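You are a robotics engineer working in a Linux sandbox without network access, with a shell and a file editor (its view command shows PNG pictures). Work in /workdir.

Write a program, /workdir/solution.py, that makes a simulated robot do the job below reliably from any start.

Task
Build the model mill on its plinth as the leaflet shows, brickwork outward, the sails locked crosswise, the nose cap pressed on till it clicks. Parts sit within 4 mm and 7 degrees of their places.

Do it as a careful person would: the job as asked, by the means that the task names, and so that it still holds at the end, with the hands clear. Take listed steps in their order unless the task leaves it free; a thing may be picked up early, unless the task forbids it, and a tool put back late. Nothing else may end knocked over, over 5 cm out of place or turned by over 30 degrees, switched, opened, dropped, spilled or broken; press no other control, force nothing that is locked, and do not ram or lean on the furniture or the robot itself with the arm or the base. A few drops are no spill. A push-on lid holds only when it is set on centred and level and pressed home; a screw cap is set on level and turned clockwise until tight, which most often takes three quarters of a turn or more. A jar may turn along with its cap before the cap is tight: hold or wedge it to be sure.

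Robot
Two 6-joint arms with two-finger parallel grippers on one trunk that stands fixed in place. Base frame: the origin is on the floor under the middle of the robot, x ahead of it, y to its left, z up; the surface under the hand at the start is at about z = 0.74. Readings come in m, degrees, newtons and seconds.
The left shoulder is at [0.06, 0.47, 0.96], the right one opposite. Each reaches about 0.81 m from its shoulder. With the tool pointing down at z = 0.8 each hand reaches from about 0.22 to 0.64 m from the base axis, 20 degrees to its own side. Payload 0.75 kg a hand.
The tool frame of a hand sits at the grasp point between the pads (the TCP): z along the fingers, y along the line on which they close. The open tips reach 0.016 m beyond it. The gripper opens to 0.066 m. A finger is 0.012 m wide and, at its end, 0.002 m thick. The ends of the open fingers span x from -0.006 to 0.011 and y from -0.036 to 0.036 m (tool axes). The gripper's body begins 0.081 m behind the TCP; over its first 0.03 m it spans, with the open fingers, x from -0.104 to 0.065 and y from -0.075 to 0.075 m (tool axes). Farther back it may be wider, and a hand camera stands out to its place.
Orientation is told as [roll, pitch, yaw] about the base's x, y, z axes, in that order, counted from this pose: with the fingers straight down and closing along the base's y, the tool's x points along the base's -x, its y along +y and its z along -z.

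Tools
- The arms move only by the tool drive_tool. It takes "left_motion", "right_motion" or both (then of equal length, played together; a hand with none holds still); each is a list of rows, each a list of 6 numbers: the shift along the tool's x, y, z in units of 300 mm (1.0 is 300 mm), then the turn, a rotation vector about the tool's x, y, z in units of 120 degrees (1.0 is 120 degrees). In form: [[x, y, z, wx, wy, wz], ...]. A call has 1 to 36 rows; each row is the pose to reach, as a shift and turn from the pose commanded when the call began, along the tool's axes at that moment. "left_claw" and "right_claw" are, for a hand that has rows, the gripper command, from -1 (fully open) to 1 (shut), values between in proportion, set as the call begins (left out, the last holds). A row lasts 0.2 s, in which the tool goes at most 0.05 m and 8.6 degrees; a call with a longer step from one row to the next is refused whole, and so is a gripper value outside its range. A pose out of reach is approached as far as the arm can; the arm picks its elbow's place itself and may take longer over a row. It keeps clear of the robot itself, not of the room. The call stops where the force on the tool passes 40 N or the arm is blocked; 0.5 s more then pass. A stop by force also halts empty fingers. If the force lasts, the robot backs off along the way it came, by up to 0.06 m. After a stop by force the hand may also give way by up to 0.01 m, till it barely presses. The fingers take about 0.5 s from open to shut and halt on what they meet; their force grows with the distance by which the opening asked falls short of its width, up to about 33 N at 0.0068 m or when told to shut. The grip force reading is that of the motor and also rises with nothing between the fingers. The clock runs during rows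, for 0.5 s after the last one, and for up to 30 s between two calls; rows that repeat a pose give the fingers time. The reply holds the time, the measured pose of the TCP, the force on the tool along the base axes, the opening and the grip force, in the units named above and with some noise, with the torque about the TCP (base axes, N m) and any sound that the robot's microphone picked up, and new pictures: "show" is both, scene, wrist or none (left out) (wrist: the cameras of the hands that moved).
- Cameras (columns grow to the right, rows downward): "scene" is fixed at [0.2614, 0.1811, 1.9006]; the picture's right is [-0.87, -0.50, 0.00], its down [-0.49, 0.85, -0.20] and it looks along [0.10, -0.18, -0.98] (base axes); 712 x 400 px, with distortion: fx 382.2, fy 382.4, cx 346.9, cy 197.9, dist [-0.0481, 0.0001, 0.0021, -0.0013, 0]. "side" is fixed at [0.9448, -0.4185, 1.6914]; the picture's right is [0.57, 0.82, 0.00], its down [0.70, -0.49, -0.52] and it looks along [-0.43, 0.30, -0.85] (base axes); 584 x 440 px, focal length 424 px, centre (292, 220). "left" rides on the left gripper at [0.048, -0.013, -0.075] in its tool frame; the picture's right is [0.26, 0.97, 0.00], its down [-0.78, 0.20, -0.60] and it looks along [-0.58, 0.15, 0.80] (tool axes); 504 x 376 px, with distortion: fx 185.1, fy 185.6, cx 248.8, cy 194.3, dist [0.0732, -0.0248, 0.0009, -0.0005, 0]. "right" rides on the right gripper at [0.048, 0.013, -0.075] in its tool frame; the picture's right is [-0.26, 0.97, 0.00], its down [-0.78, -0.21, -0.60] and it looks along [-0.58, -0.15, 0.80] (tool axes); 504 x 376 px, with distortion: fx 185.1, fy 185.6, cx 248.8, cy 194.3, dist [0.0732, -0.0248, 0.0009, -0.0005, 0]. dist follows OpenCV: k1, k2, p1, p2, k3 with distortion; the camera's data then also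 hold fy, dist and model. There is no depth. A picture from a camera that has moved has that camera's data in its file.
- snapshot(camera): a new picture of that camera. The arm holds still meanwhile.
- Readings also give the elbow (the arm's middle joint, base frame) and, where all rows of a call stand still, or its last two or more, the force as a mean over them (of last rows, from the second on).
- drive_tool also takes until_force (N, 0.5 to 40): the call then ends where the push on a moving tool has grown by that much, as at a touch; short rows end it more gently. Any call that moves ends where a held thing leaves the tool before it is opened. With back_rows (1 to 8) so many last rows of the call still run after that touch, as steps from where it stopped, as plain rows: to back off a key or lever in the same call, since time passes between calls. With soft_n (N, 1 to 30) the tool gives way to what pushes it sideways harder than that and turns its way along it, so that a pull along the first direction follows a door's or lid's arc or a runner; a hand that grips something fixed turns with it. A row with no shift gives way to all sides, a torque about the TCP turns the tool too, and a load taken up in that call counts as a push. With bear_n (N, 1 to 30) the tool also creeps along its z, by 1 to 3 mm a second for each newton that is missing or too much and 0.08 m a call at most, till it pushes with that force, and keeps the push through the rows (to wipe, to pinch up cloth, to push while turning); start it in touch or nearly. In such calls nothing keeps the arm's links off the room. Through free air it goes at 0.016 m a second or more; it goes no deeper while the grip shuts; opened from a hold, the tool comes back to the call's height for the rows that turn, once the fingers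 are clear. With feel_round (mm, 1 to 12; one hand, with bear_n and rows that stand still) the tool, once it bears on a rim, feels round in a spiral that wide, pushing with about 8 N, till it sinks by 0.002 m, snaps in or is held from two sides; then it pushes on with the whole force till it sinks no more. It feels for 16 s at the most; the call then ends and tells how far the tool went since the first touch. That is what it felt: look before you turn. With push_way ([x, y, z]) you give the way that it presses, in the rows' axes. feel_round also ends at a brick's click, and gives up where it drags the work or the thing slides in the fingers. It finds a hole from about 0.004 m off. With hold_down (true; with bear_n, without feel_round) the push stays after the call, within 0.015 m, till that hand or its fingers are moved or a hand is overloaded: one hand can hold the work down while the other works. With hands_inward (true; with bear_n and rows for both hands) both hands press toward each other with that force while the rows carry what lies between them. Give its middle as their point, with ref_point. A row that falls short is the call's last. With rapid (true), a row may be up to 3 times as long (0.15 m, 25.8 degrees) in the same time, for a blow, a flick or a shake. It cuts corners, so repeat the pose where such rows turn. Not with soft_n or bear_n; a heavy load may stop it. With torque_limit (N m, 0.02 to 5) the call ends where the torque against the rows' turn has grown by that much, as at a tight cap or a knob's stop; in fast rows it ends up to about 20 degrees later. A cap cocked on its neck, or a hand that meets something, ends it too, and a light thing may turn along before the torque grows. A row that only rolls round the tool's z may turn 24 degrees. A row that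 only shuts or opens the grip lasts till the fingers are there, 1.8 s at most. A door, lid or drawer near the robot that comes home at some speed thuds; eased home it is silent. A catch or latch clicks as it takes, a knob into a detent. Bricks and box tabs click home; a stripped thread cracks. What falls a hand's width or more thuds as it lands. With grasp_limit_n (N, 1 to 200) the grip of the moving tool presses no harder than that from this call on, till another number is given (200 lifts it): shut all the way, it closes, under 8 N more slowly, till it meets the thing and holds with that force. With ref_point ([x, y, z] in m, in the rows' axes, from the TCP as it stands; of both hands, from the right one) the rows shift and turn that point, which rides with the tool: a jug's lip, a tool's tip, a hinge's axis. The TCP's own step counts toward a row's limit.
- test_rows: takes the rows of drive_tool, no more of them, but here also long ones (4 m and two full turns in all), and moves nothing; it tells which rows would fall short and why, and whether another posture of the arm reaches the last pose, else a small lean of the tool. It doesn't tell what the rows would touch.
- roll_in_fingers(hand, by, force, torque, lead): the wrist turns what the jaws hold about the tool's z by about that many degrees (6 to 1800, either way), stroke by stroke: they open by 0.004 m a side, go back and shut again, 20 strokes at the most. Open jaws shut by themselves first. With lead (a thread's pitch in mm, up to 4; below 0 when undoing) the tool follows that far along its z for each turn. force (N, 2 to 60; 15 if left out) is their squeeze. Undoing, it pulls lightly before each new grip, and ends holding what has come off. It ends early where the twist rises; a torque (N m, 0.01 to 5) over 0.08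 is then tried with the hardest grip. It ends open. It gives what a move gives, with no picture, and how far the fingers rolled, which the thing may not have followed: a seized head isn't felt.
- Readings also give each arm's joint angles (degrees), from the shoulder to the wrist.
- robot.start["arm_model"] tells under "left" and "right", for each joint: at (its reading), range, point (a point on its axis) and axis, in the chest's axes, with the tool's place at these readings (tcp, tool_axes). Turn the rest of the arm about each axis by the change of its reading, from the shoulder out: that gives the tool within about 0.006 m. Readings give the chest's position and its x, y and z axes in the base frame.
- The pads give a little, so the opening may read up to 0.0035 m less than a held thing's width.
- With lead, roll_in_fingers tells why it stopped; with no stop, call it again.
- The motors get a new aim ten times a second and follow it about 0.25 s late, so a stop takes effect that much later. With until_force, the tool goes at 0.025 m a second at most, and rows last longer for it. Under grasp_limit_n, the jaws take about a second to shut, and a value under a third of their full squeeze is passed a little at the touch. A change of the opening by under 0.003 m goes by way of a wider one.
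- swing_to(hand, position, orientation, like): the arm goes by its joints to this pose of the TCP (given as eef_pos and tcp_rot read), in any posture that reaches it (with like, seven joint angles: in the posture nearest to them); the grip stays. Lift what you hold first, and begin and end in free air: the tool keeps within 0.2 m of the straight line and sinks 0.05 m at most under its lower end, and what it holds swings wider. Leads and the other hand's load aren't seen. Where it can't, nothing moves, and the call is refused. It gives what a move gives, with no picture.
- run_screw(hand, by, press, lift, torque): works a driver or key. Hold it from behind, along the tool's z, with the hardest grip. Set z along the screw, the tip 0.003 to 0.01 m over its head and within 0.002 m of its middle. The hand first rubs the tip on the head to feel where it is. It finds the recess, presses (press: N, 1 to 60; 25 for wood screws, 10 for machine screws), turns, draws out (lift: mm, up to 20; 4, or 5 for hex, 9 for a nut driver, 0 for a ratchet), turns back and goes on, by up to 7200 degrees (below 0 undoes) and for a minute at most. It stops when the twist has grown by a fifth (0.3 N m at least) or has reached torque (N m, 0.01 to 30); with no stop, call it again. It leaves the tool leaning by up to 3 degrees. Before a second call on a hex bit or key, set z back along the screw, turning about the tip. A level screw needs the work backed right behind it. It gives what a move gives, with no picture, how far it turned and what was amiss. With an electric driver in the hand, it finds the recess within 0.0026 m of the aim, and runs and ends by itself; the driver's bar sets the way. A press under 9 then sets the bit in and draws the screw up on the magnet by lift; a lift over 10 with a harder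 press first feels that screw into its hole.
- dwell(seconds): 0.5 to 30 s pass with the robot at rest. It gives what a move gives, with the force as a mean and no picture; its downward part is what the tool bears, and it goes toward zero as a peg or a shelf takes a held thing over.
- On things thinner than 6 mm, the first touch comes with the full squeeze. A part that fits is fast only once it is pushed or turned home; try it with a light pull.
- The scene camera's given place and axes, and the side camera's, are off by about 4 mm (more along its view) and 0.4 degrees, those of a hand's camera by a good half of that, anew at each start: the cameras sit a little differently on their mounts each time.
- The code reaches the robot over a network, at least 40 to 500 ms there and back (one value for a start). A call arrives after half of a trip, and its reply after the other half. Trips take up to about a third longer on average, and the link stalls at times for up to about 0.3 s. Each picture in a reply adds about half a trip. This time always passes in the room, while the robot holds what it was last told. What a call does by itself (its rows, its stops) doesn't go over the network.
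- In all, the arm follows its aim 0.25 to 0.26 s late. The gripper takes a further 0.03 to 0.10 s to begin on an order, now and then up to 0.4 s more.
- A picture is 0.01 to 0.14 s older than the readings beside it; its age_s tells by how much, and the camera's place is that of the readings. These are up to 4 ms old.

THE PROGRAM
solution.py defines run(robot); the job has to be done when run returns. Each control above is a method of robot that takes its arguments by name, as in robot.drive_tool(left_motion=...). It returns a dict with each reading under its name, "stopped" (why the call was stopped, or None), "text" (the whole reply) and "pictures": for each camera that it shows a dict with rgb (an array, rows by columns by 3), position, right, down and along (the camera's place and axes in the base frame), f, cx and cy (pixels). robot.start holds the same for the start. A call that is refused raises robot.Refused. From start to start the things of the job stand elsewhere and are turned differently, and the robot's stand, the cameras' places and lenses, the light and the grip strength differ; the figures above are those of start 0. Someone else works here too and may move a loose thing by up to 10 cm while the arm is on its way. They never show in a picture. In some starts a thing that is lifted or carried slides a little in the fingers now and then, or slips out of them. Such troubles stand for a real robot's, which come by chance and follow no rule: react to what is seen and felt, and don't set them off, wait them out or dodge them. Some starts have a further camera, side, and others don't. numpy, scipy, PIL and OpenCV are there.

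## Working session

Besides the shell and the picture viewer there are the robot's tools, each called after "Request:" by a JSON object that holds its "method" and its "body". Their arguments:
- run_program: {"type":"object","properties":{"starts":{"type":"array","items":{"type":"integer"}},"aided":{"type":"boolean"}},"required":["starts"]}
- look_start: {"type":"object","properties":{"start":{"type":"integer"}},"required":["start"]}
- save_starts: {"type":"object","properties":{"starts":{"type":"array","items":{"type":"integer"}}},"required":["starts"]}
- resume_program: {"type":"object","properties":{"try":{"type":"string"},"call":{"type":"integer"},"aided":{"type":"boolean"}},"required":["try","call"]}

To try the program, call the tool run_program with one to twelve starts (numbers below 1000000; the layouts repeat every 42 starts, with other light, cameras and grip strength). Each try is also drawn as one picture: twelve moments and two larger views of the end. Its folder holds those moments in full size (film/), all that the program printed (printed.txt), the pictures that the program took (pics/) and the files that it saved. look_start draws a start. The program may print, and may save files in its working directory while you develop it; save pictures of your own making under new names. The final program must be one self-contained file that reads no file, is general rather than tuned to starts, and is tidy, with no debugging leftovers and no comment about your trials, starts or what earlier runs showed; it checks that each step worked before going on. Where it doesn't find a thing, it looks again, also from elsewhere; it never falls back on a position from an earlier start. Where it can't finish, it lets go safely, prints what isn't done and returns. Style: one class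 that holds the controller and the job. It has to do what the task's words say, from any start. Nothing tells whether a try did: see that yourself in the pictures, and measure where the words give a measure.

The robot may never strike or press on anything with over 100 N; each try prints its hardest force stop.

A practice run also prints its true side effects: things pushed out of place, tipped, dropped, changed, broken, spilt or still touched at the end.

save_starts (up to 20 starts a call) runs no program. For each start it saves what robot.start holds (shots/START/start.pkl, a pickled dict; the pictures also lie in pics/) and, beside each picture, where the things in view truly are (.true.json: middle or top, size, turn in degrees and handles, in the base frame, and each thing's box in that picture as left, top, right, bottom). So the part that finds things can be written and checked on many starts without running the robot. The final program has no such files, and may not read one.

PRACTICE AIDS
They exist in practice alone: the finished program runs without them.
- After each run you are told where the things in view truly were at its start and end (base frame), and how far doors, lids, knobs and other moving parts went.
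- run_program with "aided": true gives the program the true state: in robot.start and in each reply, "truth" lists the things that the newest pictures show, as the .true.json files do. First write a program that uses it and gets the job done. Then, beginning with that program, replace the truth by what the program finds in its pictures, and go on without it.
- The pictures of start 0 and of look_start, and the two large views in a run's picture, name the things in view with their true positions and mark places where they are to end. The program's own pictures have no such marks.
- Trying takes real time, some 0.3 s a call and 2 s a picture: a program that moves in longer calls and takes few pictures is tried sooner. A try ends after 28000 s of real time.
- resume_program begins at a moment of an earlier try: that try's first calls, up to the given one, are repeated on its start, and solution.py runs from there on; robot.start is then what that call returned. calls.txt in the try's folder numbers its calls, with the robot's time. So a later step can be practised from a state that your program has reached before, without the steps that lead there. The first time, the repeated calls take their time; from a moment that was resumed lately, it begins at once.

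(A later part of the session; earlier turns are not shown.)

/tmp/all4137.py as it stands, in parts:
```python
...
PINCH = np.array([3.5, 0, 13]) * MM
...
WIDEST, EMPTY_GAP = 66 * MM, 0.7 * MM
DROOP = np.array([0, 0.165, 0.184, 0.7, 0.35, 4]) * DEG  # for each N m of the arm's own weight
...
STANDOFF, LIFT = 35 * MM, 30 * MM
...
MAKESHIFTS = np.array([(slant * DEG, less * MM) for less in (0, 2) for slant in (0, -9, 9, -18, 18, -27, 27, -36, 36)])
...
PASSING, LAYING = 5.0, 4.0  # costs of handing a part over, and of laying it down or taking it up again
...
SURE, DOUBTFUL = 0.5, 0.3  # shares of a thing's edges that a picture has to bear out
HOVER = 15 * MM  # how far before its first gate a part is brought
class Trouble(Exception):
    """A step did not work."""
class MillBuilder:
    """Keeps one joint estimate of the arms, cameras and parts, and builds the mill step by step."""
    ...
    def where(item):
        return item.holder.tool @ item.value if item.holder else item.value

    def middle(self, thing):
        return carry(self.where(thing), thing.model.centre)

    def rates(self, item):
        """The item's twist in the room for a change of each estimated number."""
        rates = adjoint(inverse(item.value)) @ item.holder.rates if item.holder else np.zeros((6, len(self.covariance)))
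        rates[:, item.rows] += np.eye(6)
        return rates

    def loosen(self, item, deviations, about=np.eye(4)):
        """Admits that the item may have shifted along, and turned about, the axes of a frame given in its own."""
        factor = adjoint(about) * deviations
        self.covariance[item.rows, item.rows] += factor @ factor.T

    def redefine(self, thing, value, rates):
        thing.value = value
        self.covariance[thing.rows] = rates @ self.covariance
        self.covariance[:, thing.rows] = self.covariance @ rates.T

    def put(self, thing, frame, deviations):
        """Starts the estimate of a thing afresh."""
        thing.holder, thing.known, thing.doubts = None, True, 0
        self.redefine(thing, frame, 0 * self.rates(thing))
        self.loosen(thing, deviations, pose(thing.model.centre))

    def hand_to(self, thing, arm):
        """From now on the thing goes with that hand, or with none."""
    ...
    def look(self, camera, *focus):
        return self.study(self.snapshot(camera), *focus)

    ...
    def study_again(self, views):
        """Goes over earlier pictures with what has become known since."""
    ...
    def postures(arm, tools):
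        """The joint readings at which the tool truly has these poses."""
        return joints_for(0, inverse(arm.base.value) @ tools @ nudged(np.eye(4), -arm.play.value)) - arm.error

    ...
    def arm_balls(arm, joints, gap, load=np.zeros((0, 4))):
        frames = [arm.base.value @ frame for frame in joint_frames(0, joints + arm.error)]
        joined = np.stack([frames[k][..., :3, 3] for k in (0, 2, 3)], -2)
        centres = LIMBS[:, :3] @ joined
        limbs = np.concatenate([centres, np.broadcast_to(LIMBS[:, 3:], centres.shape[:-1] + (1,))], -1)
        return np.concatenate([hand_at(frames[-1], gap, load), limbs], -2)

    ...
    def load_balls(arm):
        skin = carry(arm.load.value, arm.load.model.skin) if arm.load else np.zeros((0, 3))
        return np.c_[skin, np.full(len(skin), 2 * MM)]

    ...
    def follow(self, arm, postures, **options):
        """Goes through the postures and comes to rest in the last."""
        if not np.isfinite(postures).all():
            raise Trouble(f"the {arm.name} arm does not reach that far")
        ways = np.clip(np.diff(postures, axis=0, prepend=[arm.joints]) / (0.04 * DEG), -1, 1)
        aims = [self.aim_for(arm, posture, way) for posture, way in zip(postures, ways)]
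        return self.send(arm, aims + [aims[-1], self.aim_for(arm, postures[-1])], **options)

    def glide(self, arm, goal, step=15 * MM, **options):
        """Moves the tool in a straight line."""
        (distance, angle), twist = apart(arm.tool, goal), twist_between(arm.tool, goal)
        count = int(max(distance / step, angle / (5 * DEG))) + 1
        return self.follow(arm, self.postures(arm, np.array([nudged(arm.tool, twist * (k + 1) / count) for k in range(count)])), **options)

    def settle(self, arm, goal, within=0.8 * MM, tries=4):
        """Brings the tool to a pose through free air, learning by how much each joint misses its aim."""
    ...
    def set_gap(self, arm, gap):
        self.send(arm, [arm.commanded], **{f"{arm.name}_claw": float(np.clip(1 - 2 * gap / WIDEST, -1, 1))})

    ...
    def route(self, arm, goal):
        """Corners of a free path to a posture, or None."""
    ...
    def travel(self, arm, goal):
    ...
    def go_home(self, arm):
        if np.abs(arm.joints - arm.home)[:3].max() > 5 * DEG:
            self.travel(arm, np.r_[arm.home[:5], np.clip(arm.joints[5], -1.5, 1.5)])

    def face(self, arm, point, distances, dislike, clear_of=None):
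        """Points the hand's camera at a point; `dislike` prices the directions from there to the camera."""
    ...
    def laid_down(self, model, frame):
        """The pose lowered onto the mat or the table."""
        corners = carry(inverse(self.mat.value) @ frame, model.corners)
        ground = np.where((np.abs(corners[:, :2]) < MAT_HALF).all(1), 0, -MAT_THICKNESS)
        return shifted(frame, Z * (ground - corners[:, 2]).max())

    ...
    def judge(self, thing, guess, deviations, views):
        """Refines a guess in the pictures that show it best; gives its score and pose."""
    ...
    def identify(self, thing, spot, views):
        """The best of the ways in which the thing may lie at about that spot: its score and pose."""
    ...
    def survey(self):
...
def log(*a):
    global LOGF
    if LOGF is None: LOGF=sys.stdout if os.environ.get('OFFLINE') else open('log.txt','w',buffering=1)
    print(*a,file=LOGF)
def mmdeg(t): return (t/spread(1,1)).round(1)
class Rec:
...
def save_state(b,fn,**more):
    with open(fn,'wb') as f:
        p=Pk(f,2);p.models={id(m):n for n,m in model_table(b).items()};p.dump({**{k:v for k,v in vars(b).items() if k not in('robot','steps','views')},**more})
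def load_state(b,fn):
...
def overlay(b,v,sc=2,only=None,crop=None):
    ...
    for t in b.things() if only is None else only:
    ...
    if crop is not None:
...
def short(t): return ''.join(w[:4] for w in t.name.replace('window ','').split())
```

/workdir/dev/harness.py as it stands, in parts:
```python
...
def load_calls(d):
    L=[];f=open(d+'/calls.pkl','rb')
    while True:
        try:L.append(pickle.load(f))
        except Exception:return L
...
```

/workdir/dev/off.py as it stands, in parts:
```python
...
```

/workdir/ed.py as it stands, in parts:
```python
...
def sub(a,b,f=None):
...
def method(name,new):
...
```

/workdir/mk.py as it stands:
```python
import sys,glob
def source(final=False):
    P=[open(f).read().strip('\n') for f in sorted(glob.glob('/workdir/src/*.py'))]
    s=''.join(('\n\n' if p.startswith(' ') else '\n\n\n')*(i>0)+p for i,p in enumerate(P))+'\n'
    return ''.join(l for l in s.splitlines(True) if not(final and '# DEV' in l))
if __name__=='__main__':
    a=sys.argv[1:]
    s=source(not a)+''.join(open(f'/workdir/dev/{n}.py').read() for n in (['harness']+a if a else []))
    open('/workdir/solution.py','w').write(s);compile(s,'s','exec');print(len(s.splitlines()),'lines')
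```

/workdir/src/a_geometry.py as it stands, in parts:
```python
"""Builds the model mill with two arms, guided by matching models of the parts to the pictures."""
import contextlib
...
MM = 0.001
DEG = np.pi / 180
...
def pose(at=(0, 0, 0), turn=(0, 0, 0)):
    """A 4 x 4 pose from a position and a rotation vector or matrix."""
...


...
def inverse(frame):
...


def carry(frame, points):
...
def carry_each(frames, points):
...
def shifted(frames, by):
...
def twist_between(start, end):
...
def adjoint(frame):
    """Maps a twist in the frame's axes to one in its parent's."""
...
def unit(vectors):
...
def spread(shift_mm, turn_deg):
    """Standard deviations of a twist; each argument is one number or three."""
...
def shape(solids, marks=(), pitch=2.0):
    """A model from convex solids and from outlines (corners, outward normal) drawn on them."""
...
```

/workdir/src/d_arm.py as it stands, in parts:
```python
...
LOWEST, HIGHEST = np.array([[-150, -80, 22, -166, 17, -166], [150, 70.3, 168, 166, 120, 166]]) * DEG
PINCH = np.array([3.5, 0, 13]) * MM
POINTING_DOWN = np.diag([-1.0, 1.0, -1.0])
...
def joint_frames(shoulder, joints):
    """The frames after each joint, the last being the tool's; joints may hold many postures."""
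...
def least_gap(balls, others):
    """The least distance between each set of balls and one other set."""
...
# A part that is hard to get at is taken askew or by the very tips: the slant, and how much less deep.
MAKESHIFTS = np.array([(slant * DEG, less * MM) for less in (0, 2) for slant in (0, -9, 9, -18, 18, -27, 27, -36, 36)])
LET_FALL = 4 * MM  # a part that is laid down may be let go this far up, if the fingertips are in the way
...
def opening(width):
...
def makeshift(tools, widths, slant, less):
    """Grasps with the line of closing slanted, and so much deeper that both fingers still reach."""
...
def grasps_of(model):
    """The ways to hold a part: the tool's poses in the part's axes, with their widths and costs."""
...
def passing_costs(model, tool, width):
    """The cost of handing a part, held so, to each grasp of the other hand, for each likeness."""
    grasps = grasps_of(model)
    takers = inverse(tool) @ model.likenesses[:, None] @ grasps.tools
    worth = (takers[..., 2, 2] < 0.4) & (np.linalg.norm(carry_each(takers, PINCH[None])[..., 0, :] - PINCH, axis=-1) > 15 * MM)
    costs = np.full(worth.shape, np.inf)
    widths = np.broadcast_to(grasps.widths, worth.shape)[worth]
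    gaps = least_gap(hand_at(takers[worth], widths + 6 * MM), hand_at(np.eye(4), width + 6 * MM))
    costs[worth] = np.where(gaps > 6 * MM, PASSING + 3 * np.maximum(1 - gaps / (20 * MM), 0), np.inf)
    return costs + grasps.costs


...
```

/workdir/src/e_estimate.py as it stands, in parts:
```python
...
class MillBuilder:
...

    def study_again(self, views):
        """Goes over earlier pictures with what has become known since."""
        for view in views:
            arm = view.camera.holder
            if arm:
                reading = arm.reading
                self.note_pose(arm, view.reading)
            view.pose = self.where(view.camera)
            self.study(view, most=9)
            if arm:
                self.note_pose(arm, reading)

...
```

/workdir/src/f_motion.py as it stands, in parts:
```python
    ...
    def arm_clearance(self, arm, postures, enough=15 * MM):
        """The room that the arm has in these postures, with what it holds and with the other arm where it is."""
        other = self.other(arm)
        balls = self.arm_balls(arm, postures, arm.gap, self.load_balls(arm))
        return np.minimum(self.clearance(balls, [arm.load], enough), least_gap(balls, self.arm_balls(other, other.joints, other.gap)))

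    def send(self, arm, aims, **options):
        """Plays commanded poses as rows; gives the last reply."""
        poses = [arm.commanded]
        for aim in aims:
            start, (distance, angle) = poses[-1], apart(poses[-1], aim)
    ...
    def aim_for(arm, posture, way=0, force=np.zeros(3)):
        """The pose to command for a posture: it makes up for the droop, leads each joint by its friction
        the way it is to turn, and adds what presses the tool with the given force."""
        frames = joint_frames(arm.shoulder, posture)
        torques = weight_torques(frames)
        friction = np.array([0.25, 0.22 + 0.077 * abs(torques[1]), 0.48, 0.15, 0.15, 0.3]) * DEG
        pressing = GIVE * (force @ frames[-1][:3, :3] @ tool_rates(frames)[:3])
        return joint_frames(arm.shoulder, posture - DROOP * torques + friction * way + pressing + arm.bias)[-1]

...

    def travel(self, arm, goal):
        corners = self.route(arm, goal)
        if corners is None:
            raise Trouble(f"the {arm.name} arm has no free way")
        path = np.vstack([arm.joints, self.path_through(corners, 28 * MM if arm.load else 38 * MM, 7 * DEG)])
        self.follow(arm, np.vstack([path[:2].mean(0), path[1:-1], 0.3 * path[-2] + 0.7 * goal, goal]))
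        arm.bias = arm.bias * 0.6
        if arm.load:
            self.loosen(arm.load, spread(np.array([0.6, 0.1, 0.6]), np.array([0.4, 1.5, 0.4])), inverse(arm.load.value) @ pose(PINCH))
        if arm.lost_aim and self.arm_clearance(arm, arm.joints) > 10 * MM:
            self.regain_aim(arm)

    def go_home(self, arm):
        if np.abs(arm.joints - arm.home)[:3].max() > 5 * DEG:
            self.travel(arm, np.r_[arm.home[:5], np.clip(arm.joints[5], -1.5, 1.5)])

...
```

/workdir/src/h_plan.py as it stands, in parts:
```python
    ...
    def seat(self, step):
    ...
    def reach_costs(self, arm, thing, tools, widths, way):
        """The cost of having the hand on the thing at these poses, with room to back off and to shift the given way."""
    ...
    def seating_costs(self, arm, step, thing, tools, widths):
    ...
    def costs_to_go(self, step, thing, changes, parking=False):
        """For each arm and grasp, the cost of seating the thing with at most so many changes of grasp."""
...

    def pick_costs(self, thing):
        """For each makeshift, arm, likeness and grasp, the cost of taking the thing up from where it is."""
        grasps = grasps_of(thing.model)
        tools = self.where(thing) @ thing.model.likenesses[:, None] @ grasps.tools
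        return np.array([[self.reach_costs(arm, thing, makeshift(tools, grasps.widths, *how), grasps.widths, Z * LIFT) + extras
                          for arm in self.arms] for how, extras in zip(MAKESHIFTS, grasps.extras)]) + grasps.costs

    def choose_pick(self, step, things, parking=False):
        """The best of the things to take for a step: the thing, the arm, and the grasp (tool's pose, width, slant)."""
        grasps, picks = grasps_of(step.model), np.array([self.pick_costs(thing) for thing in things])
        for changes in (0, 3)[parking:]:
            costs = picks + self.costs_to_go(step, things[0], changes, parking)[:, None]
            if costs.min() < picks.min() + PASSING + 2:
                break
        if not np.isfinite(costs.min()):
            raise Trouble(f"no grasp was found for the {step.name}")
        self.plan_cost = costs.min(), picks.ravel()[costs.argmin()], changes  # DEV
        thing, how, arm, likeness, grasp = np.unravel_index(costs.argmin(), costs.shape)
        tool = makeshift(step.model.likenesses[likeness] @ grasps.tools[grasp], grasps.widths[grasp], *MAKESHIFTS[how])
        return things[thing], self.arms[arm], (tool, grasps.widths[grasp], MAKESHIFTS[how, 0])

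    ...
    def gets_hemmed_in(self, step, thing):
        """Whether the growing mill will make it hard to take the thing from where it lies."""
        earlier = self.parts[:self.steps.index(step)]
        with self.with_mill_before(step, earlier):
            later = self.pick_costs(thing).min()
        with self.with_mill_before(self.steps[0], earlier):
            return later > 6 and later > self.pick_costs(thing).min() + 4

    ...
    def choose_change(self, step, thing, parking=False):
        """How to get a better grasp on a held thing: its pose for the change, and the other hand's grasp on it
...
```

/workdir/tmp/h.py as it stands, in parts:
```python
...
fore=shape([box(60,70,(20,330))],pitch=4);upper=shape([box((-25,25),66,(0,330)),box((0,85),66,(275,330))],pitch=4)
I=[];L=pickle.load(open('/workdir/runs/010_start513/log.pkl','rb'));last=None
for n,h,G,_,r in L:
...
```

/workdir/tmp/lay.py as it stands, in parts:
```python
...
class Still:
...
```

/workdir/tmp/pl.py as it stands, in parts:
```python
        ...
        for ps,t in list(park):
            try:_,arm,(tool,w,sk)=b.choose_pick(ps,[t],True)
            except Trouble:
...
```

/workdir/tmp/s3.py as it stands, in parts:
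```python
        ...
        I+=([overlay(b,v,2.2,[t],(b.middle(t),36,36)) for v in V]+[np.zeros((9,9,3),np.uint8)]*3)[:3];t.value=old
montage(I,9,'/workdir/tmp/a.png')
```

```bash
cd /workdir; python3 - <<'E'
from ed import *
sub('''    worth = (takers[..., 2, 2] < 0.4) & (np.linalg.norm(carry_each(takers, PINCH[None])[..., 0, :] - PINCH, axis=-1) > 15 * MM)
''','''    spacing = np.linalg.norm(carry_each(takers, PINCH[None])[..., 0, :] - PINCH, axis=-1) + np.abs(grasps.widths - width) / 2
    worth = (takers[..., 2, 2] < 0.4) & (spacing > 14 * MM)
''')
sub("np.where(gaps > 6 * MM, PASSING + 3 * np.maximum(1 - gaps / (20 * MM), 0), np.inf)","np.where(gaps > 4 * MM, PASSING + 5 * np.maximum(1 - gaps / (20 * MM), 0) ** 2, np.inf)")
sub("for less in (0, 2) for slant in (0, -9, 9, -18, 18, -27, 27, -36, 36)","for slant in (0, -9, 9, -18, 18, -27, 27, -36, 36) for less in (0, 2)")
method('pick_costs','''
    def cheapest_pick(self, things, to_go):
        """The best way to take up one of the like things: cost, thing, arm and grasp (tool's pose, width, slant)."""
        likenesses, grasps = things[0].model.likenesses, grasps_of(things[0].model)
        best = np.inf, None, None, None
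        for (how, extras), thing, (arm, more) in itertools.product(zip(MAKESHIFTS, grasps.extras), things, zip(self.arms, to_go)):
            costs = extras + grasps.costs + more
            worth = costs < best[0]
            if worth.any():
                tools, widths = makeshift(likenesses[:, None] @ grasps.tools, grasps.widths, *how)[:, worth], grasps.widths[worth]
                costs = costs[worth] + self.reach_costs(arm, thing, self.where(thing) @ tools, widths, Z * LIFT)
                index = np.unravel_index(costs.argmin(), costs.shape)
                if costs[index] < best[0]:
                    best = costs[index], thing, arm, (tools[index], widths[index[1]], how[0])
        return best
''')
method('choose_pick','''
    def choose_pick(self, step, things, parking=False):
        best = (np.inf,) if parking else self.cheapest_pick(things, self.costs_to_go(step, things[0], 0))
        if best[0] > PASSING + 2:
            best = self.cheapest_pick(things, self.costs_to_go(step, things[0], 3, parking))
        if best[1] is None:
            raise Trouble(f"no grasp was found for the {step.name}")
        self.plan_cost = best[0], 0  # DEV
        return best[1:]
''')
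sub("later = self.pick_costs(thing).min()","later = self.cheapest_pick([thing], (0, 0))[0]")
sub("later > self.pick_costs(thing).min() + 4","later > self.cheapest_pick([thing], (0, 0))[0] + 4")
sub("        return joint_frames(arm.shoulder, posture - DROOP * torques + friction * way + pressing + arm.bias)[-1]",
"""        aim = posture - DROOP * torques + friction * way + pressing + arm.bias
        return joint_frames(arm.shoulder, np.minimum(aim, FARTHEST_AIM))[-1]""")
sub("PINCH = np","FARTHEST_AIM = np.array([174, 69.8, 176, 174, 125, 174]) * DEG\nPINCH = np")
sub('''        corners = self.route(arm, goal)
        if corners is None:
''','''        other = self.other(arm)
        crowded = least_gap(self.arm_balls(arm, goal, arm.gap), self.arm_balls(other, other.joints, other.gap)) < 0
        corners = None if crowded else self.route(arm, goal)
        if corners is None and may_ask and not other.load:
            self.go_home(other)
            corners = self.route(arm, goal)
        if corners is None:
''')
sub("def travel(self, arm, goal):",'def travel(self, arm, goal, may_ask=True):\n        """Goes to a posture on a free path; the other arm may be asked to make way."""')
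sub("np.clip(arm.joints[5], -1.5, 1.5)])","np.clip(arm.joints[5], -1.5, 1.5)], may_ask=False)")
E
cat > src/i_job.py <<'E'
    # ------------------------------------------------------------ handling

    def relabel(self, thing, likeness):
        """Takes a like-looking turn of the thing for its pose."""
        self.redefine(thing, thing.value @ likeness, adjoint(inverse(likeness)) @ self.rates(thing))

    def make_room(self, arm, tools):
        """Sends the other arm home if it is near where this one is to work; gives the balls of that space."""
        other = self.other(arm)
        space = self.arm_balls(arm, self.postures(arm, np.array(tools)), WIDEST, self.load_balls(arm)).reshape(-1, 4)
        if not least_gap(self.arm_balls(other, other.joints, other.gap), space) > 20 * MM:
            self.go_home(other)
        return space

    def inspect(self, thing):
        """Looks at a loose part from two sides and works out anew how it lies."""
        spot, views, seen_from = self.middle(thing), [], np.zeros(3)
        distances = np.array([0.06, 0.1, 0.15]) + thing.model.radius
        for arm in sorted(self.arms * 2, key=lambda arm: np.linalg.norm(arm.shoulder - spot)):
            if len(views) < 2 and self.face(arm, spot, distances, lambda ways: 8 * (ways[:, 2] - 0.75) ** 2 + 6 * (ways @ seen_from) ** 2):
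                views.append(self.look(arm.camera))
                seen_from = unit(views[-1].pose[:3, 3] - spot)
        if views:
            score, frame = max(self.judge(thing, thing.value, spread(2, 4), views), self.identify(thing, spot, views), key=lambda choice: choice[0])
            self.inspected = score, views, thing.value  # DEV
            if score < SURE - 0.05:
                thing.known = False
                thing.false_spots.append(spot)
                raise Trouble(f"the {thing.name} is not where it was seen")
            self.put(thing, frame, spread(1.5, 2))
            self.study_again(views, thing)

    def take(self, arm, thing, grasp):
        """Closes the hand on a thing that lies, or that the other hand holds."""
        tool, width, slant = grasp

        def goal(back):
            return self.where(thing) @ tool @ pose(-Z * back)

        if not thing.holder:
            self.make_room(arm, [goal(0), goal(STANDOFF)])
        self.set_gap(arm, opening(width))
        self.travel(arm, self.postures(arm, goal(STANDOFF)))
        for back in (STANDOFF / 2, 0):
            if self.look(arm.camera, thing).scores.get(thing, 1) < DOUBTFUL:
                raise Trouble(f"the {thing.name} is not where the hand is")
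            self.settle(arm, goal(back), 1.5 * MM)
        self.look(arm.camera, thing)
        self.settle(arm, goal(0), 1.0 * MM)
        self.set_gap(arm, 0)
        self.gripped = arm.gap  # DEV
        if not max(width - 5 * MM, EMPTY_GAP) < arm.gap < width + 8 * MM:
            raise Trouble(f"the fingers missed the {thing.name}")
        giver, arm.width = thing.holder, width
        self.hand_to(thing, arm)
        if giver:
            self.let_go(giver)
        else:
            self.glide(arm, shifted(arm.tool, Z * LIFT), 6 * MM)
        self.take_stock(arm, slant)

    def take_stock(self, arm, slant):
        """Finds how the thing sits in the fingers, which centre it and may have turned it square."""
        thing, view = arm.load, self.snapshot(arm.camera)
        self.loosen(thing, spread(1.2, np.array([2 + abs(slant) / DEG / 4, 3, 2])), inverse(thing.value) @ pose(PINCH))
        if slant:
            squared = pose(PINCH - Z * arm.width * abs(np.sin(slant)) / 2)
            guesses = [squared @ pose(turn=X * slant * share) @ inverse(squared) @ thing.value for share in (0, 0.5, 1)]
            thing.value = max(guesses, key=lambda guess: self.judge(thing, arm.tool @ guess, spread(1.5, 3), [view])[0])
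        self.study(view, thing)

    def let_go(self, arm):
        """Eases off, opens the fingers and draws the hand back."""
        self.follow(arm, [arm.joints])
        if arm.load:
            self.hand_to(arm.load, None)
        self.set_gap(arm, opening(arm.width))
        self.glide(arm, arm.tool @ pose(-Z * STANDOFF), 8 * MM)

    def change_grasp(self, thing, frame, taking):
        """Hands the thing over at the given pose, or else lays it down there."""
        arm = thing.holder
        goal = frame @ inverse(thing.value)
        self.go_home(self.other(arm))
        self.travel(arm, self.postures(arm, goal if taking else shifted(goal, Z * LIFT)))
        self.look(arm.camera, thing)
        if taking:
            self.take(self.other(arm), thing, (*taking, 0))
        else:
            self.glide(arm, frame @ inverse(thing.value), 6 * MM)
            self.let_go(arm)
            self.put(thing, self.laid_down(thing.model, frame), spread(3, 5))

    def fetch(self, step):
        """Gets the step's part into a hand that can seat it."""
        thing = next((arm.load for arm in self.arms if arm.load), None)
        while True:
            if not thing or not thing.holder:
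                thing = self.pick_up(step)
            arm = thing.holder
            costs = self.seating_costs(arm, step, thing, inverse(thing.value)[None], arm.width)
            change = self.choose_change(step, thing) if costs.min() > PASSING + 2 else (np.inf,)
            if change[0] + 1 < costs.min():
                self.change_grasp(thing, *change[1:])
            elif np.isfinite(costs.min()):
                self.relabel(thing, inverse(step.model.likenesses[costs.argmin()]))
                return thing
            else:
                raise Trouble(f"the {step.name} cannot be seated as it is held")

    def in_holder(self, thing):
        return any(np.linalg.norm(carry(self.mat.value @ holder, thing.model.centre) - self.middle(thing)) < 5 * MM for holder in thing.holders)

    def pick_up(self, step, parking=False):
        things = [thing for thing in self.parts if thing.model is step.model and thing not in self.built.values()]
        if not any(thing.known for thing in things):
            self.search(things[0])
        things = [thing for thing in things if thing.known]
        for thing in things:
            if not self.in_holder(thing):
                self.inspect(thing)
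        thing, arm, grasp = self.choose_pick(step, things, parking)
        self.take(arm, thing, grasp)
        return thing

    def search(self, thing):
        raise Trouble(f"the {thing.name} was not found")

    # ------------------------------------------------------------ the job

    def misfit(self, step, thing):
        return twist_between(self.seat(step), self.where(thing))

    def watch(self, step, thing, arms):
        """Looks at the part and at what it is to sit on with the cameras of these hands."""
        return [self.look(arm.camera, self.built[step.base], thing) for arm in arms]

    def fit(self, step, thing):
        arm, gates = thing.holder, thing.model.gates
        watcher = self.other(arm)

        def goal(height, aside=np.zeros(2)):
            return self.seat(step) @ pose(np.r_[aside, height]) @ inverse(thing.value)

        space = self.make_room(arm, [goal(gates[0] + HOVER), goal(0), goal(0) @ pose(-Z * STANDOFF)])
        self.travel(arm, self.postures(arm, goal(gates[0] + HOVER)))
        across = arm.tool[:3, 1]
        self.set_gap(watcher, WIDEST)
        watching = self.face(watcher, carry(self.seat(step), Z * gates[0]), np.array([0.07, 0.1, 0.15]) + thing.model.radius,
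                             lambda ways: 8 * (ways[:, 2] - 0.4) ** 2 - 3 * np.abs(ways @ across), space)
        arms = [watcher] * watching + [arm]
        self.watch(step, thing, arms)
        for gate in gates:
            for attempt in range(10):
                aside = self.random.normal(0, 0.15 * MM * attempt, 2)
                self.settle(arm, goal(gate + 3 * MM, aside), 1.5 * MM)
                self.watch(step, thing, arms)
                self.settle(arm, goal(gate + 2 * MM, aside), 0.7 * MM)
                self.report("lined", step, thing)  # DEV
                self.glide(arm, goal(gate - 6 * MM, aside), 3 * MM)
                self.report("pushed", step, thing)  # DEV
                self.loosen(thing, spread(np.array([0.5, 0.1, 0.5]), np.array([0.5, 1.5, 0.5])), inverse(thing.value) @ pose(PINCH))
                if self.misfit(step, thing)[2] < gate - 3.5 * MM:
                    break
            else:
                raise Trouble(f"the {step.name} does not go in")
        self.glide(arm, goal(-3 * MM), 4 * MM)
        self.report("home", step, thing)  # DEV
        self.follow(arm, [arm.joints])
        self.watch(step, thing, arms)
        self.report("seen", step, thing)  # DEV
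        self.let_go(arm)
        self.loosen(thing, spread(1, 1.5))
        self.watch(step, thing, arms)
        self.report("left", step, thing)  # DEV
        self.built[step.name] = thing

    def build(self):
        self.survey()
        for step in self.steps:
            self.fit(step, self.fetch(step))
E
cat > dev/devcls.py <<'E'
class Dev(MillBuilder):
    def say(s,*a): log(f'[{s.robot.n} t{s.robot.t:.0f} c{time.process_time():.0f}]',*a)
    def study(s,v,*f,**k):
        v=super().study(v,*f,**k);s.say('  look',v.camera.name[0],' '.join(f'{short(t)}:{x:.2f}'.replace('0.','.') for t,x in v.scores.items()))
        if not os.environ.get('OFFLINE') and not hasattr(v,'saved'):
            v.saved=1;os.makedirs('ov',exist_ok=True);cv2.imwrite(f'ov/{v.n:04d}.jpg',overlay(s,v,2,set(v.scores)|set(f)))
        return v
    def snapshot(s,c):
        v=super().snapshot(c);v.n=s.robot.n;return v
    def note(s,r): s.last=r;super().note(r)
    def report(s,w,step,t):
        a=t.holder;s.say(' ',w,mmdeg(s.misfit(step,t)),*(['F',s.last[a.name+'_wrist_force'],f'gap {a.gap*1e3:.1f}'] if a else []))
    def inspect(s,t):
        try:super().inspect(t)
        finally:
            if hasattr(s,'inspected'):s.say(' inspect',t.name,f'{s.inspected[0]:.2f}',mmdeg(twist_between(s.inspected[2],t.value)));del s.inspected
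    def take(s,arm,t,g):
        s.say(' take',arm.name,t.name,f'cost {s.plan_cost[0]:.1f} w {g[1]*1e3:.0f} slant {g[2]/DEG:.0f} at',(carry(g[0],PINCH)*1e3).round(),'dir',g[0][:3,2])
        try:super().take(arm,t,g)
        finally:s.say(' took gap',f'{getattr(s,"gripped",0)*1e3:.1f} {arm.gap*1e3:.1f}',mmdeg(twist_between(g[0]@pose(PINCH),inverse(t.value)@pose(PINCH))) if t.holder else '')
    def fetch(s,step):
        s.say('STEP',step.name);save_state(s,f'state{s.robot.n:04d}.pkl');return super().fetch(step)
    def change_grasp(s,t,f,tk): s.say(' change','pass' if tk else 'lay',(carry(inverse(s.mat.value),f[:3,3])*1e3).round());super().change_grasp(t,f,tk)
def guarded(b,f):
    try:f()
    except Exception:log(traceback.format_exc());print('EXC',traceback.format_exc()[-300:])
    b.say('END',list(b.built)[1:],resource.getrusage(0).ru_maxrss//1024)
E
cat > dev/exp_first.py <<'E'
def run(robot):
    b=Dev(Rec(robot))
    def go():
        b.survey()
        for st in b.steps[:7]:
            t=b.fetch(st);b.fit(st,t)
    guarded(b,go)
E
python3 tmp/pl.py sv0 sv36; python3 mk.py devcls exp_first
```

```text
sv0 [ 0.528  -0.0034] PARK fant r 0.0 SK27w4 30.6 [-129.  -64.   18.] | PARK roof l 0.0 SK9w54 15.5 [121. 261.  20.] | wait nosecap | backwall:l 10.1/0.0 PASS9.4 s1.8 | righwall:l 5.8/0.0 SK-9w6 s1.6 | door:l 12.4/0.0 SK-9w28 LAY11.5l s1.0 | backrail:r 6.1/0.0 SK9w4 s2.5 | darksail:r 8.5/0.0 SK27w16 s0.7 | lighsail:r 6.3/0.0 s0.7 | nosecap:FAIL 28s
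sv36 [0.4711 0.0424] door:l 14.1/0.0 LAY13.5l s1.0 | leftrail:r 6.3/0.0 PASS5.5 s0.1 | fant:r 11.6/0.0 SK18w4 PASS8.4 s0.2 | roof:FAIL | lighsail:r 5.9/0.0 s2.5 14s
1898 lines
```

```bash
cd /workdir; python3 - <<'E'
from ed import *
sub("def study_again(self, views):","def study_again(self, views, *focus):")
sub("self.study(view, most=9)","self.study(view, *focus, most=0 if focus else 9)")
E
sed -i 's/b.steps\[:7\]/b.steps[:2]/' dev/exp_first.py; python3 mk.py devcls exp_first
```

```text
1898 lines
```

Request:
{"method": "run_program", "body": {"starts": [513,36]}}

```text
start 513: the program ran to its end; ended at 341 s after 210 calls; force stops 0; side effects: none; picture: runs/016_start513/film.png
truly, at the start (base frame, m): door wall middle [0.32, 0.265, 0.782], turned -30.0 degrees; window wall middle [0.32, 0.165, 0.782], turned -30.0 degrees; window wall middle [0.32, 0.215, 0.782], turned -30.0 degrees; window wall middle [0.32, 0.315, 0.782], turned -30.0 degrees; doorstep block middle [0.393, 0.355, 0.763], turned -13.0 degrees; gallery deck middle [0.561, 0.372, 0.768], turned 84.0 degrees; gallery railing middle [0.33, -0.255, 0.768], turned 0.0 degrees; gallery railing middle [0.33, -0.3, 0.768], turned 0.0 degrees; gallery railing middle [0.33, -0.345, 0.768], turned 0.0 degrees; gallery railing middle [0.33, -0.39, 0.768], turned 0.0 degrees; wide storey middle [0.536, 0.134, 0.778], turned -166.0 degrees; medium storey middle [0.319, -0.123, 0.778], turned -173.0 degrees; narrow storey middle [0.447, 0.184, 0.778], turned -112.0 degrees; mill head middle [0.459, -0.15, 0.767], turned -90.0 degrees; mill roof middle [0.56, 0.06, 0.771], turned 0.0 degrees; mill fantail middle [0.56, -0.045, 0.775], turned -90.0 degrees
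truly, at the end (base frame, m): door wall middle [0.32, 0.265, 0.782], turned -30.0 degrees; window wall middle [0.434, -0.044, 0.786], turned 0.0 degrees; window wall middle [0.32, 0.215, 0.782], turned -30.0 degrees; window wall middle [0.474, -0.005, 0.786], turned 90.0 degrees; doorstep block middle [0.393, 0.355, 0.763], turned -13.0 degrees; gallery deck middle [0.561, 0.372, 0.768], turned 84.0 degrees; gallery railing middle [0.33, -0.255, 0.768], turned 0.0 degrees; gallery railing middle [0.33, -0.3, 0.768], turned 0.0 degrees; gallery railing middle [0.33, -0.345, 0.768], turned 0.0 degrees; gallery railing middle [0.33, -0.39, 0.768], turned 0.0 degrees; wide storey middle [0.536, 0.134, 0.778], turned -166.0 degrees; medium storey middle [0.319, -0.123, 0.778], turned -173.0 degrees; narrow storey middle [0.447, 0.184, 0.778], turned -112.0 degrees; mill head middle [0.459, -0.15, 0.767], turned -90.0 degrees; mill roof middle [0.56, 0.06, 0.771], turned 0.0 degrees; mill fantail middle [0.56, -0.045, 0.775], turned -90.0 degrees

start 36: the program ran to its end; ended at 166 s after 73 calls; force stops 0; side effects: none; picture: runs/016_start36/film.png
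truly, at the start (base frame, m): door wall middle [0.37, 0.315, 0.782], turned -30.0 degrees; window wall middle [0.37, 0.215, 0.782], turned -30.0 degrees; window wall middle [0.37, 0.265, 0.782], turned -30.0 degrees; window wall middle [0.37, 0.365, 0.782], turned -30.0 degrees; doorstep block middle [0.288, 0.443, 0.754], turned -60.0 degrees; gallery deck middle [0.452, 0.504, 0.763], turned 109.0 degrees; gallery railing middle [0.38, -0.205, 0.768], turned 0.0 degrees; gallery railing middle [0.38, -0.25, 0.768], turned 0.0 degrees; gallery railing middle [0.38, -0.295, 0.768], turned 0.0 degrees; gallery railing middle [0.38, -0.34, 0.768], turned 0.0 degrees; wide storey middle [0.59, 0.21, 0.778], turned -90.0 degrees; medium storey middle [0.36, -0.077, 0.778], turned -141.0 degrees; narrow storey middle [0.489, 0.17, 0.778], turned 69.0 degrees; mill head middle [0.509, -0.1, 0.767], turned -90.0 degrees; mill roof middle [0.613, 0.061, 0.77], turned 67.0 degrees; mill fantail middle [0.61, 0.005, 0.775], turned -90.0 degrees
truly, at the end (base frame, m): door wall middle [0.37, 0.315, 0.782], turned -30.0 degrees; window wall middle [0.37, 0.215, 0.782], turned -30.0 degrees; window wall middle [0.37, 0.265, 0.782], turned -30.0 degrees; window wall middle [0.37, 0.365, 0.782], turned -30.0 degrees; doorstep block middle [0.288, 0.443, 0.754], turned -60.0 degrees; gallery deck middle [0.452, 0.504, 0.763], turned 109.0 degrees; gallery railing middle [0.38, -0.205, 0.768], turned 0.0 degrees; gallery railing middle [0.38, -0.25, 0.768], turned 0.0 degrees; gallery railing middle [0.38, -0.295, 0.768], turned 0.0 degrees; gallery railing middle [0.38, -0.34, 0.768], turned 0.0 degrees; wide storey middle [0.59, 0.21, 0.778], turned -90.0 degrees; medium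 storey middle [0.36, -0.077, 0.778], turned -141.0 degrees; narrow storey middle [0.489, 0.17, 0.778], turned 69.0 degrees; mill head middle [0.509, -0.1, 0.767], turned -90.0 degrees; mill roof middle [0.613, 0.061, 0.77], turned 67.0 degrees; mill fantail middle [0.61, 0.005, 0.775], turned -90.0 degrees
EXC ng)
    ~~~~~~~~~~~~^^^^^^^
  File "solution.py", line 1878, in inspect
    try:super().inspect(t)
        ~~~~~~~~~~~~~~~^^^
  File "solution.py", line 1638, in inspect
    raise Trouble(f"the {thing.name} is not where it was seen")
<run_path>.Trouble: the left window wall is not where it was seen
```

```bash
cd /workdir; sed -n '/STEP/,$p' runs/016_start513/log.txt | sed -E 's/ (mat|deck|widestor|medistor|narrstor|head|roof|fant|ring|nosecap|darksail|lighsail|door|[a-z]{4}rail):[.0-9]+//g' | cut -c1-150; sed -n '/STEP/,$p' runs/016_start36/log.txt | head; cat > tmp/errs.py <<'E'
import sys;sys.path.insert(0,'/workdir/dev');sys.path.insert(0,'/workdir/tmp')
from off import *
from lay import Still
b=MillBuilder(Still(0));load_state(b,sys.argv[1])
for p in b.parts:print(short(p),p.known,round(getattr(p,'score',0),2),(carry(inverse(b.mat.value),b.middle(p))*1e3).round(),int(np.degrees(np.arccos(p.value[2,2]))),end='; ')
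for a in b.arms:print('\n',a.name,a.offsets.value/DEG,mmdeg(twist_between(pose(a.shoulder),a.base.value)),mmdeg(twist_between(a.lens,a.camera.value)))
E
python3 tmp/errs.py runs/016_start36/state*.pkl
```

```text
[73 t128 c25] STEP back window wall
[73 t128 c25]  take left back window wall cost 0.7 w 6 slant 0 at [ 0.  0. 41.] dir [-0.5   0.   -0.87]
[76 t154 c26]   look l doorwall:.90 righwall:.89 leftwall:.70 backwall:.90
[79 t157 c26]   look l doorwall:.88 righwall:.83 leftwall:.65 backwall:.88
[81 t159 c26]   look l doorwall:.89 righwall:.78 leftwall:.76 backwall:.87
[84 t163 c26]   look l doorwall:.90 righwall:.84 leftwall:.79 backwall:.76
[84 t163 c26]  took gap 4.8 4.8 [-1.4 -0.1  0.2 -0.1 -0.  -0.1]
[88 t176 c27]   look r plin:.81 backwall:.80
[89 t176 c27]   look l plin:.85 backwall:.79
[91 t179 c27]   look r plin:.82 backwall:.71
[92 t179 c27]   look l plin:.83 backwall:.79
[95 t184 c27]   lined [ 0.3  0.  49.1  0.   0.  -0. ] F [-0.7, 0.6, -1.1] gap 4.8
[96 t186 c27]   pushed [ 0.5  0.6 41.4  0.1 -0.1 -0.1] F [-3.3, 3.3, -0.4] gap 4.8
[98 t188 c27]   look r plin:.78 backwall:.79
[99 t188 c27]   look l plin:.82 backwall:.81
[103 t194 c28]   lined [-0.7  0.2 13.6 -0.1 -0.  -0.1] F [1.6, -1.3, -1.2] gap 4.8
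[104 t196 c28]   pushed [ 0.3  0.5  6.7  0.1  0.1 -0.2] F [-4.7, 3.8, -2.0] gap 4.8
[105 t198 c28]   home [-0.2 -0.   1.6  0.   0.1 -0.2] F [-8.9, 6.8, 1.4] gap 4.8
[107 t199 c28]   look r plin:.79 backwall:.92
[108 t199 c28]   look l plin:.81 backwall:.82
[108 t199 c28]   seen [ 0.1 -0.1  2.4  0.3  0.4 -0.3] F [-5.2, 5.3, -1.4] gap 4.8
[112 t205 c28]   look r plin:.79 backwall:.95
[113 t205 c28]   look l plin:.84 backwall:.93
[113 t205 c28]   left [-0.4 -0.1  0.7 -0.   0.3 -0.2]
[113 t205 c28] STEP right window wall
[113 t205 c29]  take left left window wall cost 1.7 w 6 slant -9 at [ 0.  0. 41.] dir [ 0.49  0.16 -0.86]
[118 t220 c29]   look l plin:.80 righwall:.86 doorwall:.86 leftwall:.89
[120 t222 c29]   look l plin:.66 righwall:.81 doorwall:.81 leftwall:.87
[122 t224 c29]   look l plin:.64 righwall:.77 doorwall:.80 leftwall:.82
[125 t228 c30]   look l plin:.77 righwall:.85 doorwall:.84 leftwall:.74
[125 t228 c30]  took gap 5.8 5.1 [ 0.7 -0.3 -0.7  8.9  1.6  0.1]
[130 t242 c30]   look r backwall:.91 plin:.79 leftwall:.82
[131 t242 c30]   look l backwall:.97 plin:.82 leftwall:.81
[136 t249 c31]   look r backwall:.92 plin:.75 leftwall:.74
[137 t249 c31]   look l backwall:.96 plin:.82 leftwall:.85
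[141 t256 c31]   lined [ 0.1 -1.2 49.2 -0.2 -0.  -0.1] F [4.1, -7.1, 0.0] gap 5.1
[142 t257 c31]   pushed [ 1.4 -1.5 47.1 -0.3 -0.5  0.1] F [-1.9, 4.6, 0.7] gap 5.1
[146 t261 c31]   look r backwall:.92 plin:.78 leftwall:.79
[147 t261 c31]   look l backwall:.96 plin:.83 leftwall:.82
[151 t268 c31]   lined [ 0.2  0.7 50.5 -0.1  0.1 -0.1] F [-2.9, 5.7, -0.5] gap 5.1
[152 t270 c31]   pushed [ 1.9 -1.9 46.8 -0.5 -0.7 -0.2] F [-0.9, 2.4, 1.8] gap 5.1
[154 t271 c32]   look r backwall:.91 plin:.79 leftwall:.79
[155 t271 c32]   look l backwall:.95 plin:.84 leftwall:.81
[159 t278 c32]   lined [-0.6 -0.3 46.9  0.1  0.2 -0.3] F [6.5, -11.8, -0.1] gap 5.1
[160 t280 c32]   pushed [-0.1  0.8 42.4  0.3  0.2  0.1] F [-5.1, 8.9, -0.8] gap 5.1
[162 t281 c32]   look r backwall:.92 righwall:.79 doorwall:.81 plin:.69 leftwall:.81
[163 t281 c32]   look l backwall:.89 plin:.84 leftwall:.83
[167 t288 c32]   lined [ 0.4  0.2 15.9  0.1  0.   0.1] F [2.1, -5.0, -0.1] gap 5.1
[168 t290 c32]   pushed [ 1.5  0.1 11.8  0.  -0.5 -0. ] F [-0.8, -0.5, 2.5] gap 5.2
[170 t291 c32]   look r backwall:.92 righwall:.84 doorwall:.78 plin:.70 leftwall:.74
[171 t291 c33]   look l backwall:.87 plin:.84 leftwall:.85
[173 t295 c33]   lined [ 0.5 -0.1 14.2 -0.1  0.1  0.1] F [5.7, -10.2, -1.2] gap 5.1
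[174 t297 c33]   pushed [ 0.3 -0.4  9.8 -0.1 -0.3 -0.1] F [1.2, -2.8, 0.8] gap 5.1
[176 t298 c33]   look r backwall:.91 righwall:.80 doorwall:.79 plin:.73 leftwall:.81
[177 t298 c33]   look l backwall:.89 plin:.84 leftwall:.83
[181 t305 c33]   lined [ 0.3 -1.8 14.1 -0.3  0.1 -0.3] F [3.8, -8.4, -0.3] gap 5.1
[182 t307 c33]   pushed [ 0.8 -1.3 12.8 -0.1 -0.3  0. ] F [-6.0, 12.2, -0.1] gap 5.1
[187 t312 c33]   look r backwall:.92 righwall:.71 doorwall:.78 plin:.70 leftwall:.81
[188 t312 c34]   look l backwall:.90 plin:.82 leftwall:.82
[192 t319 c34]   lined [-0.3  0.  13.3 -0.1 -0.1 -0. ] F [3.0, -6.1, -1.0] gap 5.1
[193 t321 c34]   pushed [ 1.  -1.9 12.  -0.3 -0.7 -0.1] F [5.4, -9.8, 4.5] gap 5.1
[196 t324 c34]   look r backwall:.93 righwall:.76 doorwall:.81 plin:.70 leftwall:.80
[197 t324 c34]   look l backwall:.91 plin:.81 leftwall:.83
[200 t329 c34]   lined [-0.4  0.3 14.  -0.   0.2  0.2] F [2.5, -5.3, -0.2] gap 5.1
[201 t331 c34]   pushed [-0.7  0.2  4.2 -0.1 -0.   0.1] F [6.3, -8.7, -0.9] gap 5.1
[202 t333 c34]   home [ 0.2  0.2  1.   0.  -0.2  0.1] F [-2.8, 7.9, 0.4] gap 5.1
[204 t334 c34]   look r backwall:.94 righwall:.73 doorwall:.77 plin:.73 leftwall:.91
[205 t334 c35]   look l backwall:.89 plin:.84 leftwall:.89
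[205 t334 c35]   seen [-0.8 -0.2  0.8 -0.6  0.1  0.1] F [1.7, -2.5, -1.4] gap 5.1
[209 t340 c35]   look r backwall:.93 righwall:.86 doorwall:.83 plin:.70 leftwall:.89
[210 t340 c35]   look l backwall:.89 plin:.84 leftwall:.91
[210 t340 c35]   left [-0.1 -0.   0.6  0.1 -0.1  0.1]
[210 t340 c35] END ['back window wall', 'right window wall'] 237
[69 t125 c44] STEP back window wall
[71 t159 c45]   look r lighsail:.88 mat:.88 leftwall:.46 darksail:.79 fronrail:.74
[73 t166 c45]   look r mat:.71 lighsail:.75 leftwall:.43 fronrail:.82 righrail:.76 backrail:.76
[73 t166 c46]  inspect left window wall 0.38 [0. 0. 0. 0. 0. 0.]
Traceback (most recent call last):
  File "solution.py", line 1889, in guarded
    try:f()
        ~^^
  File "solution.py", line 1897, in go
    t=b.fetch(st);b.fit(st,t)
backwall True 0.95 [-105.  220.   31.] 0; righwall True 0.69 [-105.  170.   32.] 0; doorwall True 0.95 [-105.  271.   32.] 0; leftwall True 0.56 [   2. -411.    6.] 162; door True 0.68 [-186.  398.    3.] 59; deck True 0.72 [-23. 459.  11.] 8; backrail True 0.96 [ -95. -296.   17.] 1; leftrail True 0.91 [ -95. -250.   17.] 0; righrail True 0.84 [ -95. -340.   17.] 0; fronrail True 0.83 [ -95. -385.   17.] 0; widestor True 0.73 [115. 165.  28.] 0; medistor True 0.71 [-115. -122.   28.] 0; narrstor True 0.77 [ 14. 125.  28.] 0; head True 0.84 [  33. -145.   16.] 0; fant True 0.93 [135. -40.  25.] 0; roof True 0.79 [138.  15.  19.] 30; ring True 0.83 [-125.   80.    6.] 0; darksail True 0.88 [ 224. -273.    0.] 0; lighsail True 0.69 [   1. -378.   11.] 0; nosecap True 0.87 [-152.  125.    9.] 1; 
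 left [-0.8842  0.1696  0.058   4.4843  0.1362 -5.2845] [-3.3 -5.8  0.6  0.3 -0.4 -0.7] [-0.4 -0.7  2.2  0.1 -0.   0.1]

 right [-0.4913  0.3747  0.1456  2.2666  1.7574 -0.0722] [ 2.4 -7.   4.   0.2  0.2 -0.3] [-0.9  0.9 -1.6 -0.3  0.1 -0. ]
```

```bash
cd /workdir; cat > dev/show.py <<'E'
# show.py run n[:x,y,w,h,scale][o] ...   raw pictures (o: overlay) of call numbers
import sys,pickle,cv2,numpy as np,glob
d=glob.glob('/workdir/runs/'+sys.argv[1].replace('_','_start'))[0];f=open(d+'/calls.pkl','rb');L=[]
while 1:
    try:c=pickle.load(f)
    except Exception:break
    if isinstance(c[2],dict):L.append(c)
n0=L[0][1].get('n',0)
I=[]
for a in sys.argv[2:]:
    o=a.endswith('o');a=a.rstrip('o');n,*c=a.split(':');n=int(n)
    im=cv2.imread(f'{d}/ov/{n:04d}.jpg') if o else (255*(cv2.imdecode(list(L[n-n0][2]['pictures'].values())[0]['rgb'],1)[...,::-1]/255)**.8).astype(np.uint8);k=2 if o else 1
    x,y,w,h,s=map(float,c[0].split(',')) if c else (0,0,im.shape[1]/k,im.shape[0]/k,1)
    im=cv2.resize(im[int(y*k):int((y+h)*k),int(x*k):int((x+w)*k)],None,fx=s/k,fy=s/k,interpolation=cv2.INTER_CUBIC if s>k else cv2.INTER_AREA);cv2.putText(im,str(n),(3,14),0,.5,(0,255,255),1);I.append(im)
h=max(i.shape[0] for i in I);w=max(i.shape[1] for i in I);cols=min(len(I),max(1,1520//w));O=np.zeros((h*-(-len(I)//cols),w*cols,3),np.uint8)
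for k,i in enumerate(I):O[k//cols*h:k//cols*h+i.shape[0],k%cols*w:k%cols*w+i.shape[1]]=i
cv2.imwrite('/workdir/tmp/a.png',O)
E
python3 dev/show.py 016_513 91:100,50,300,240,2.4 92:100,50,300,240,2.4 98:100,50,300,240,2.4o 99:100,50,300,240,2.4o
```

```text
(no output)
```

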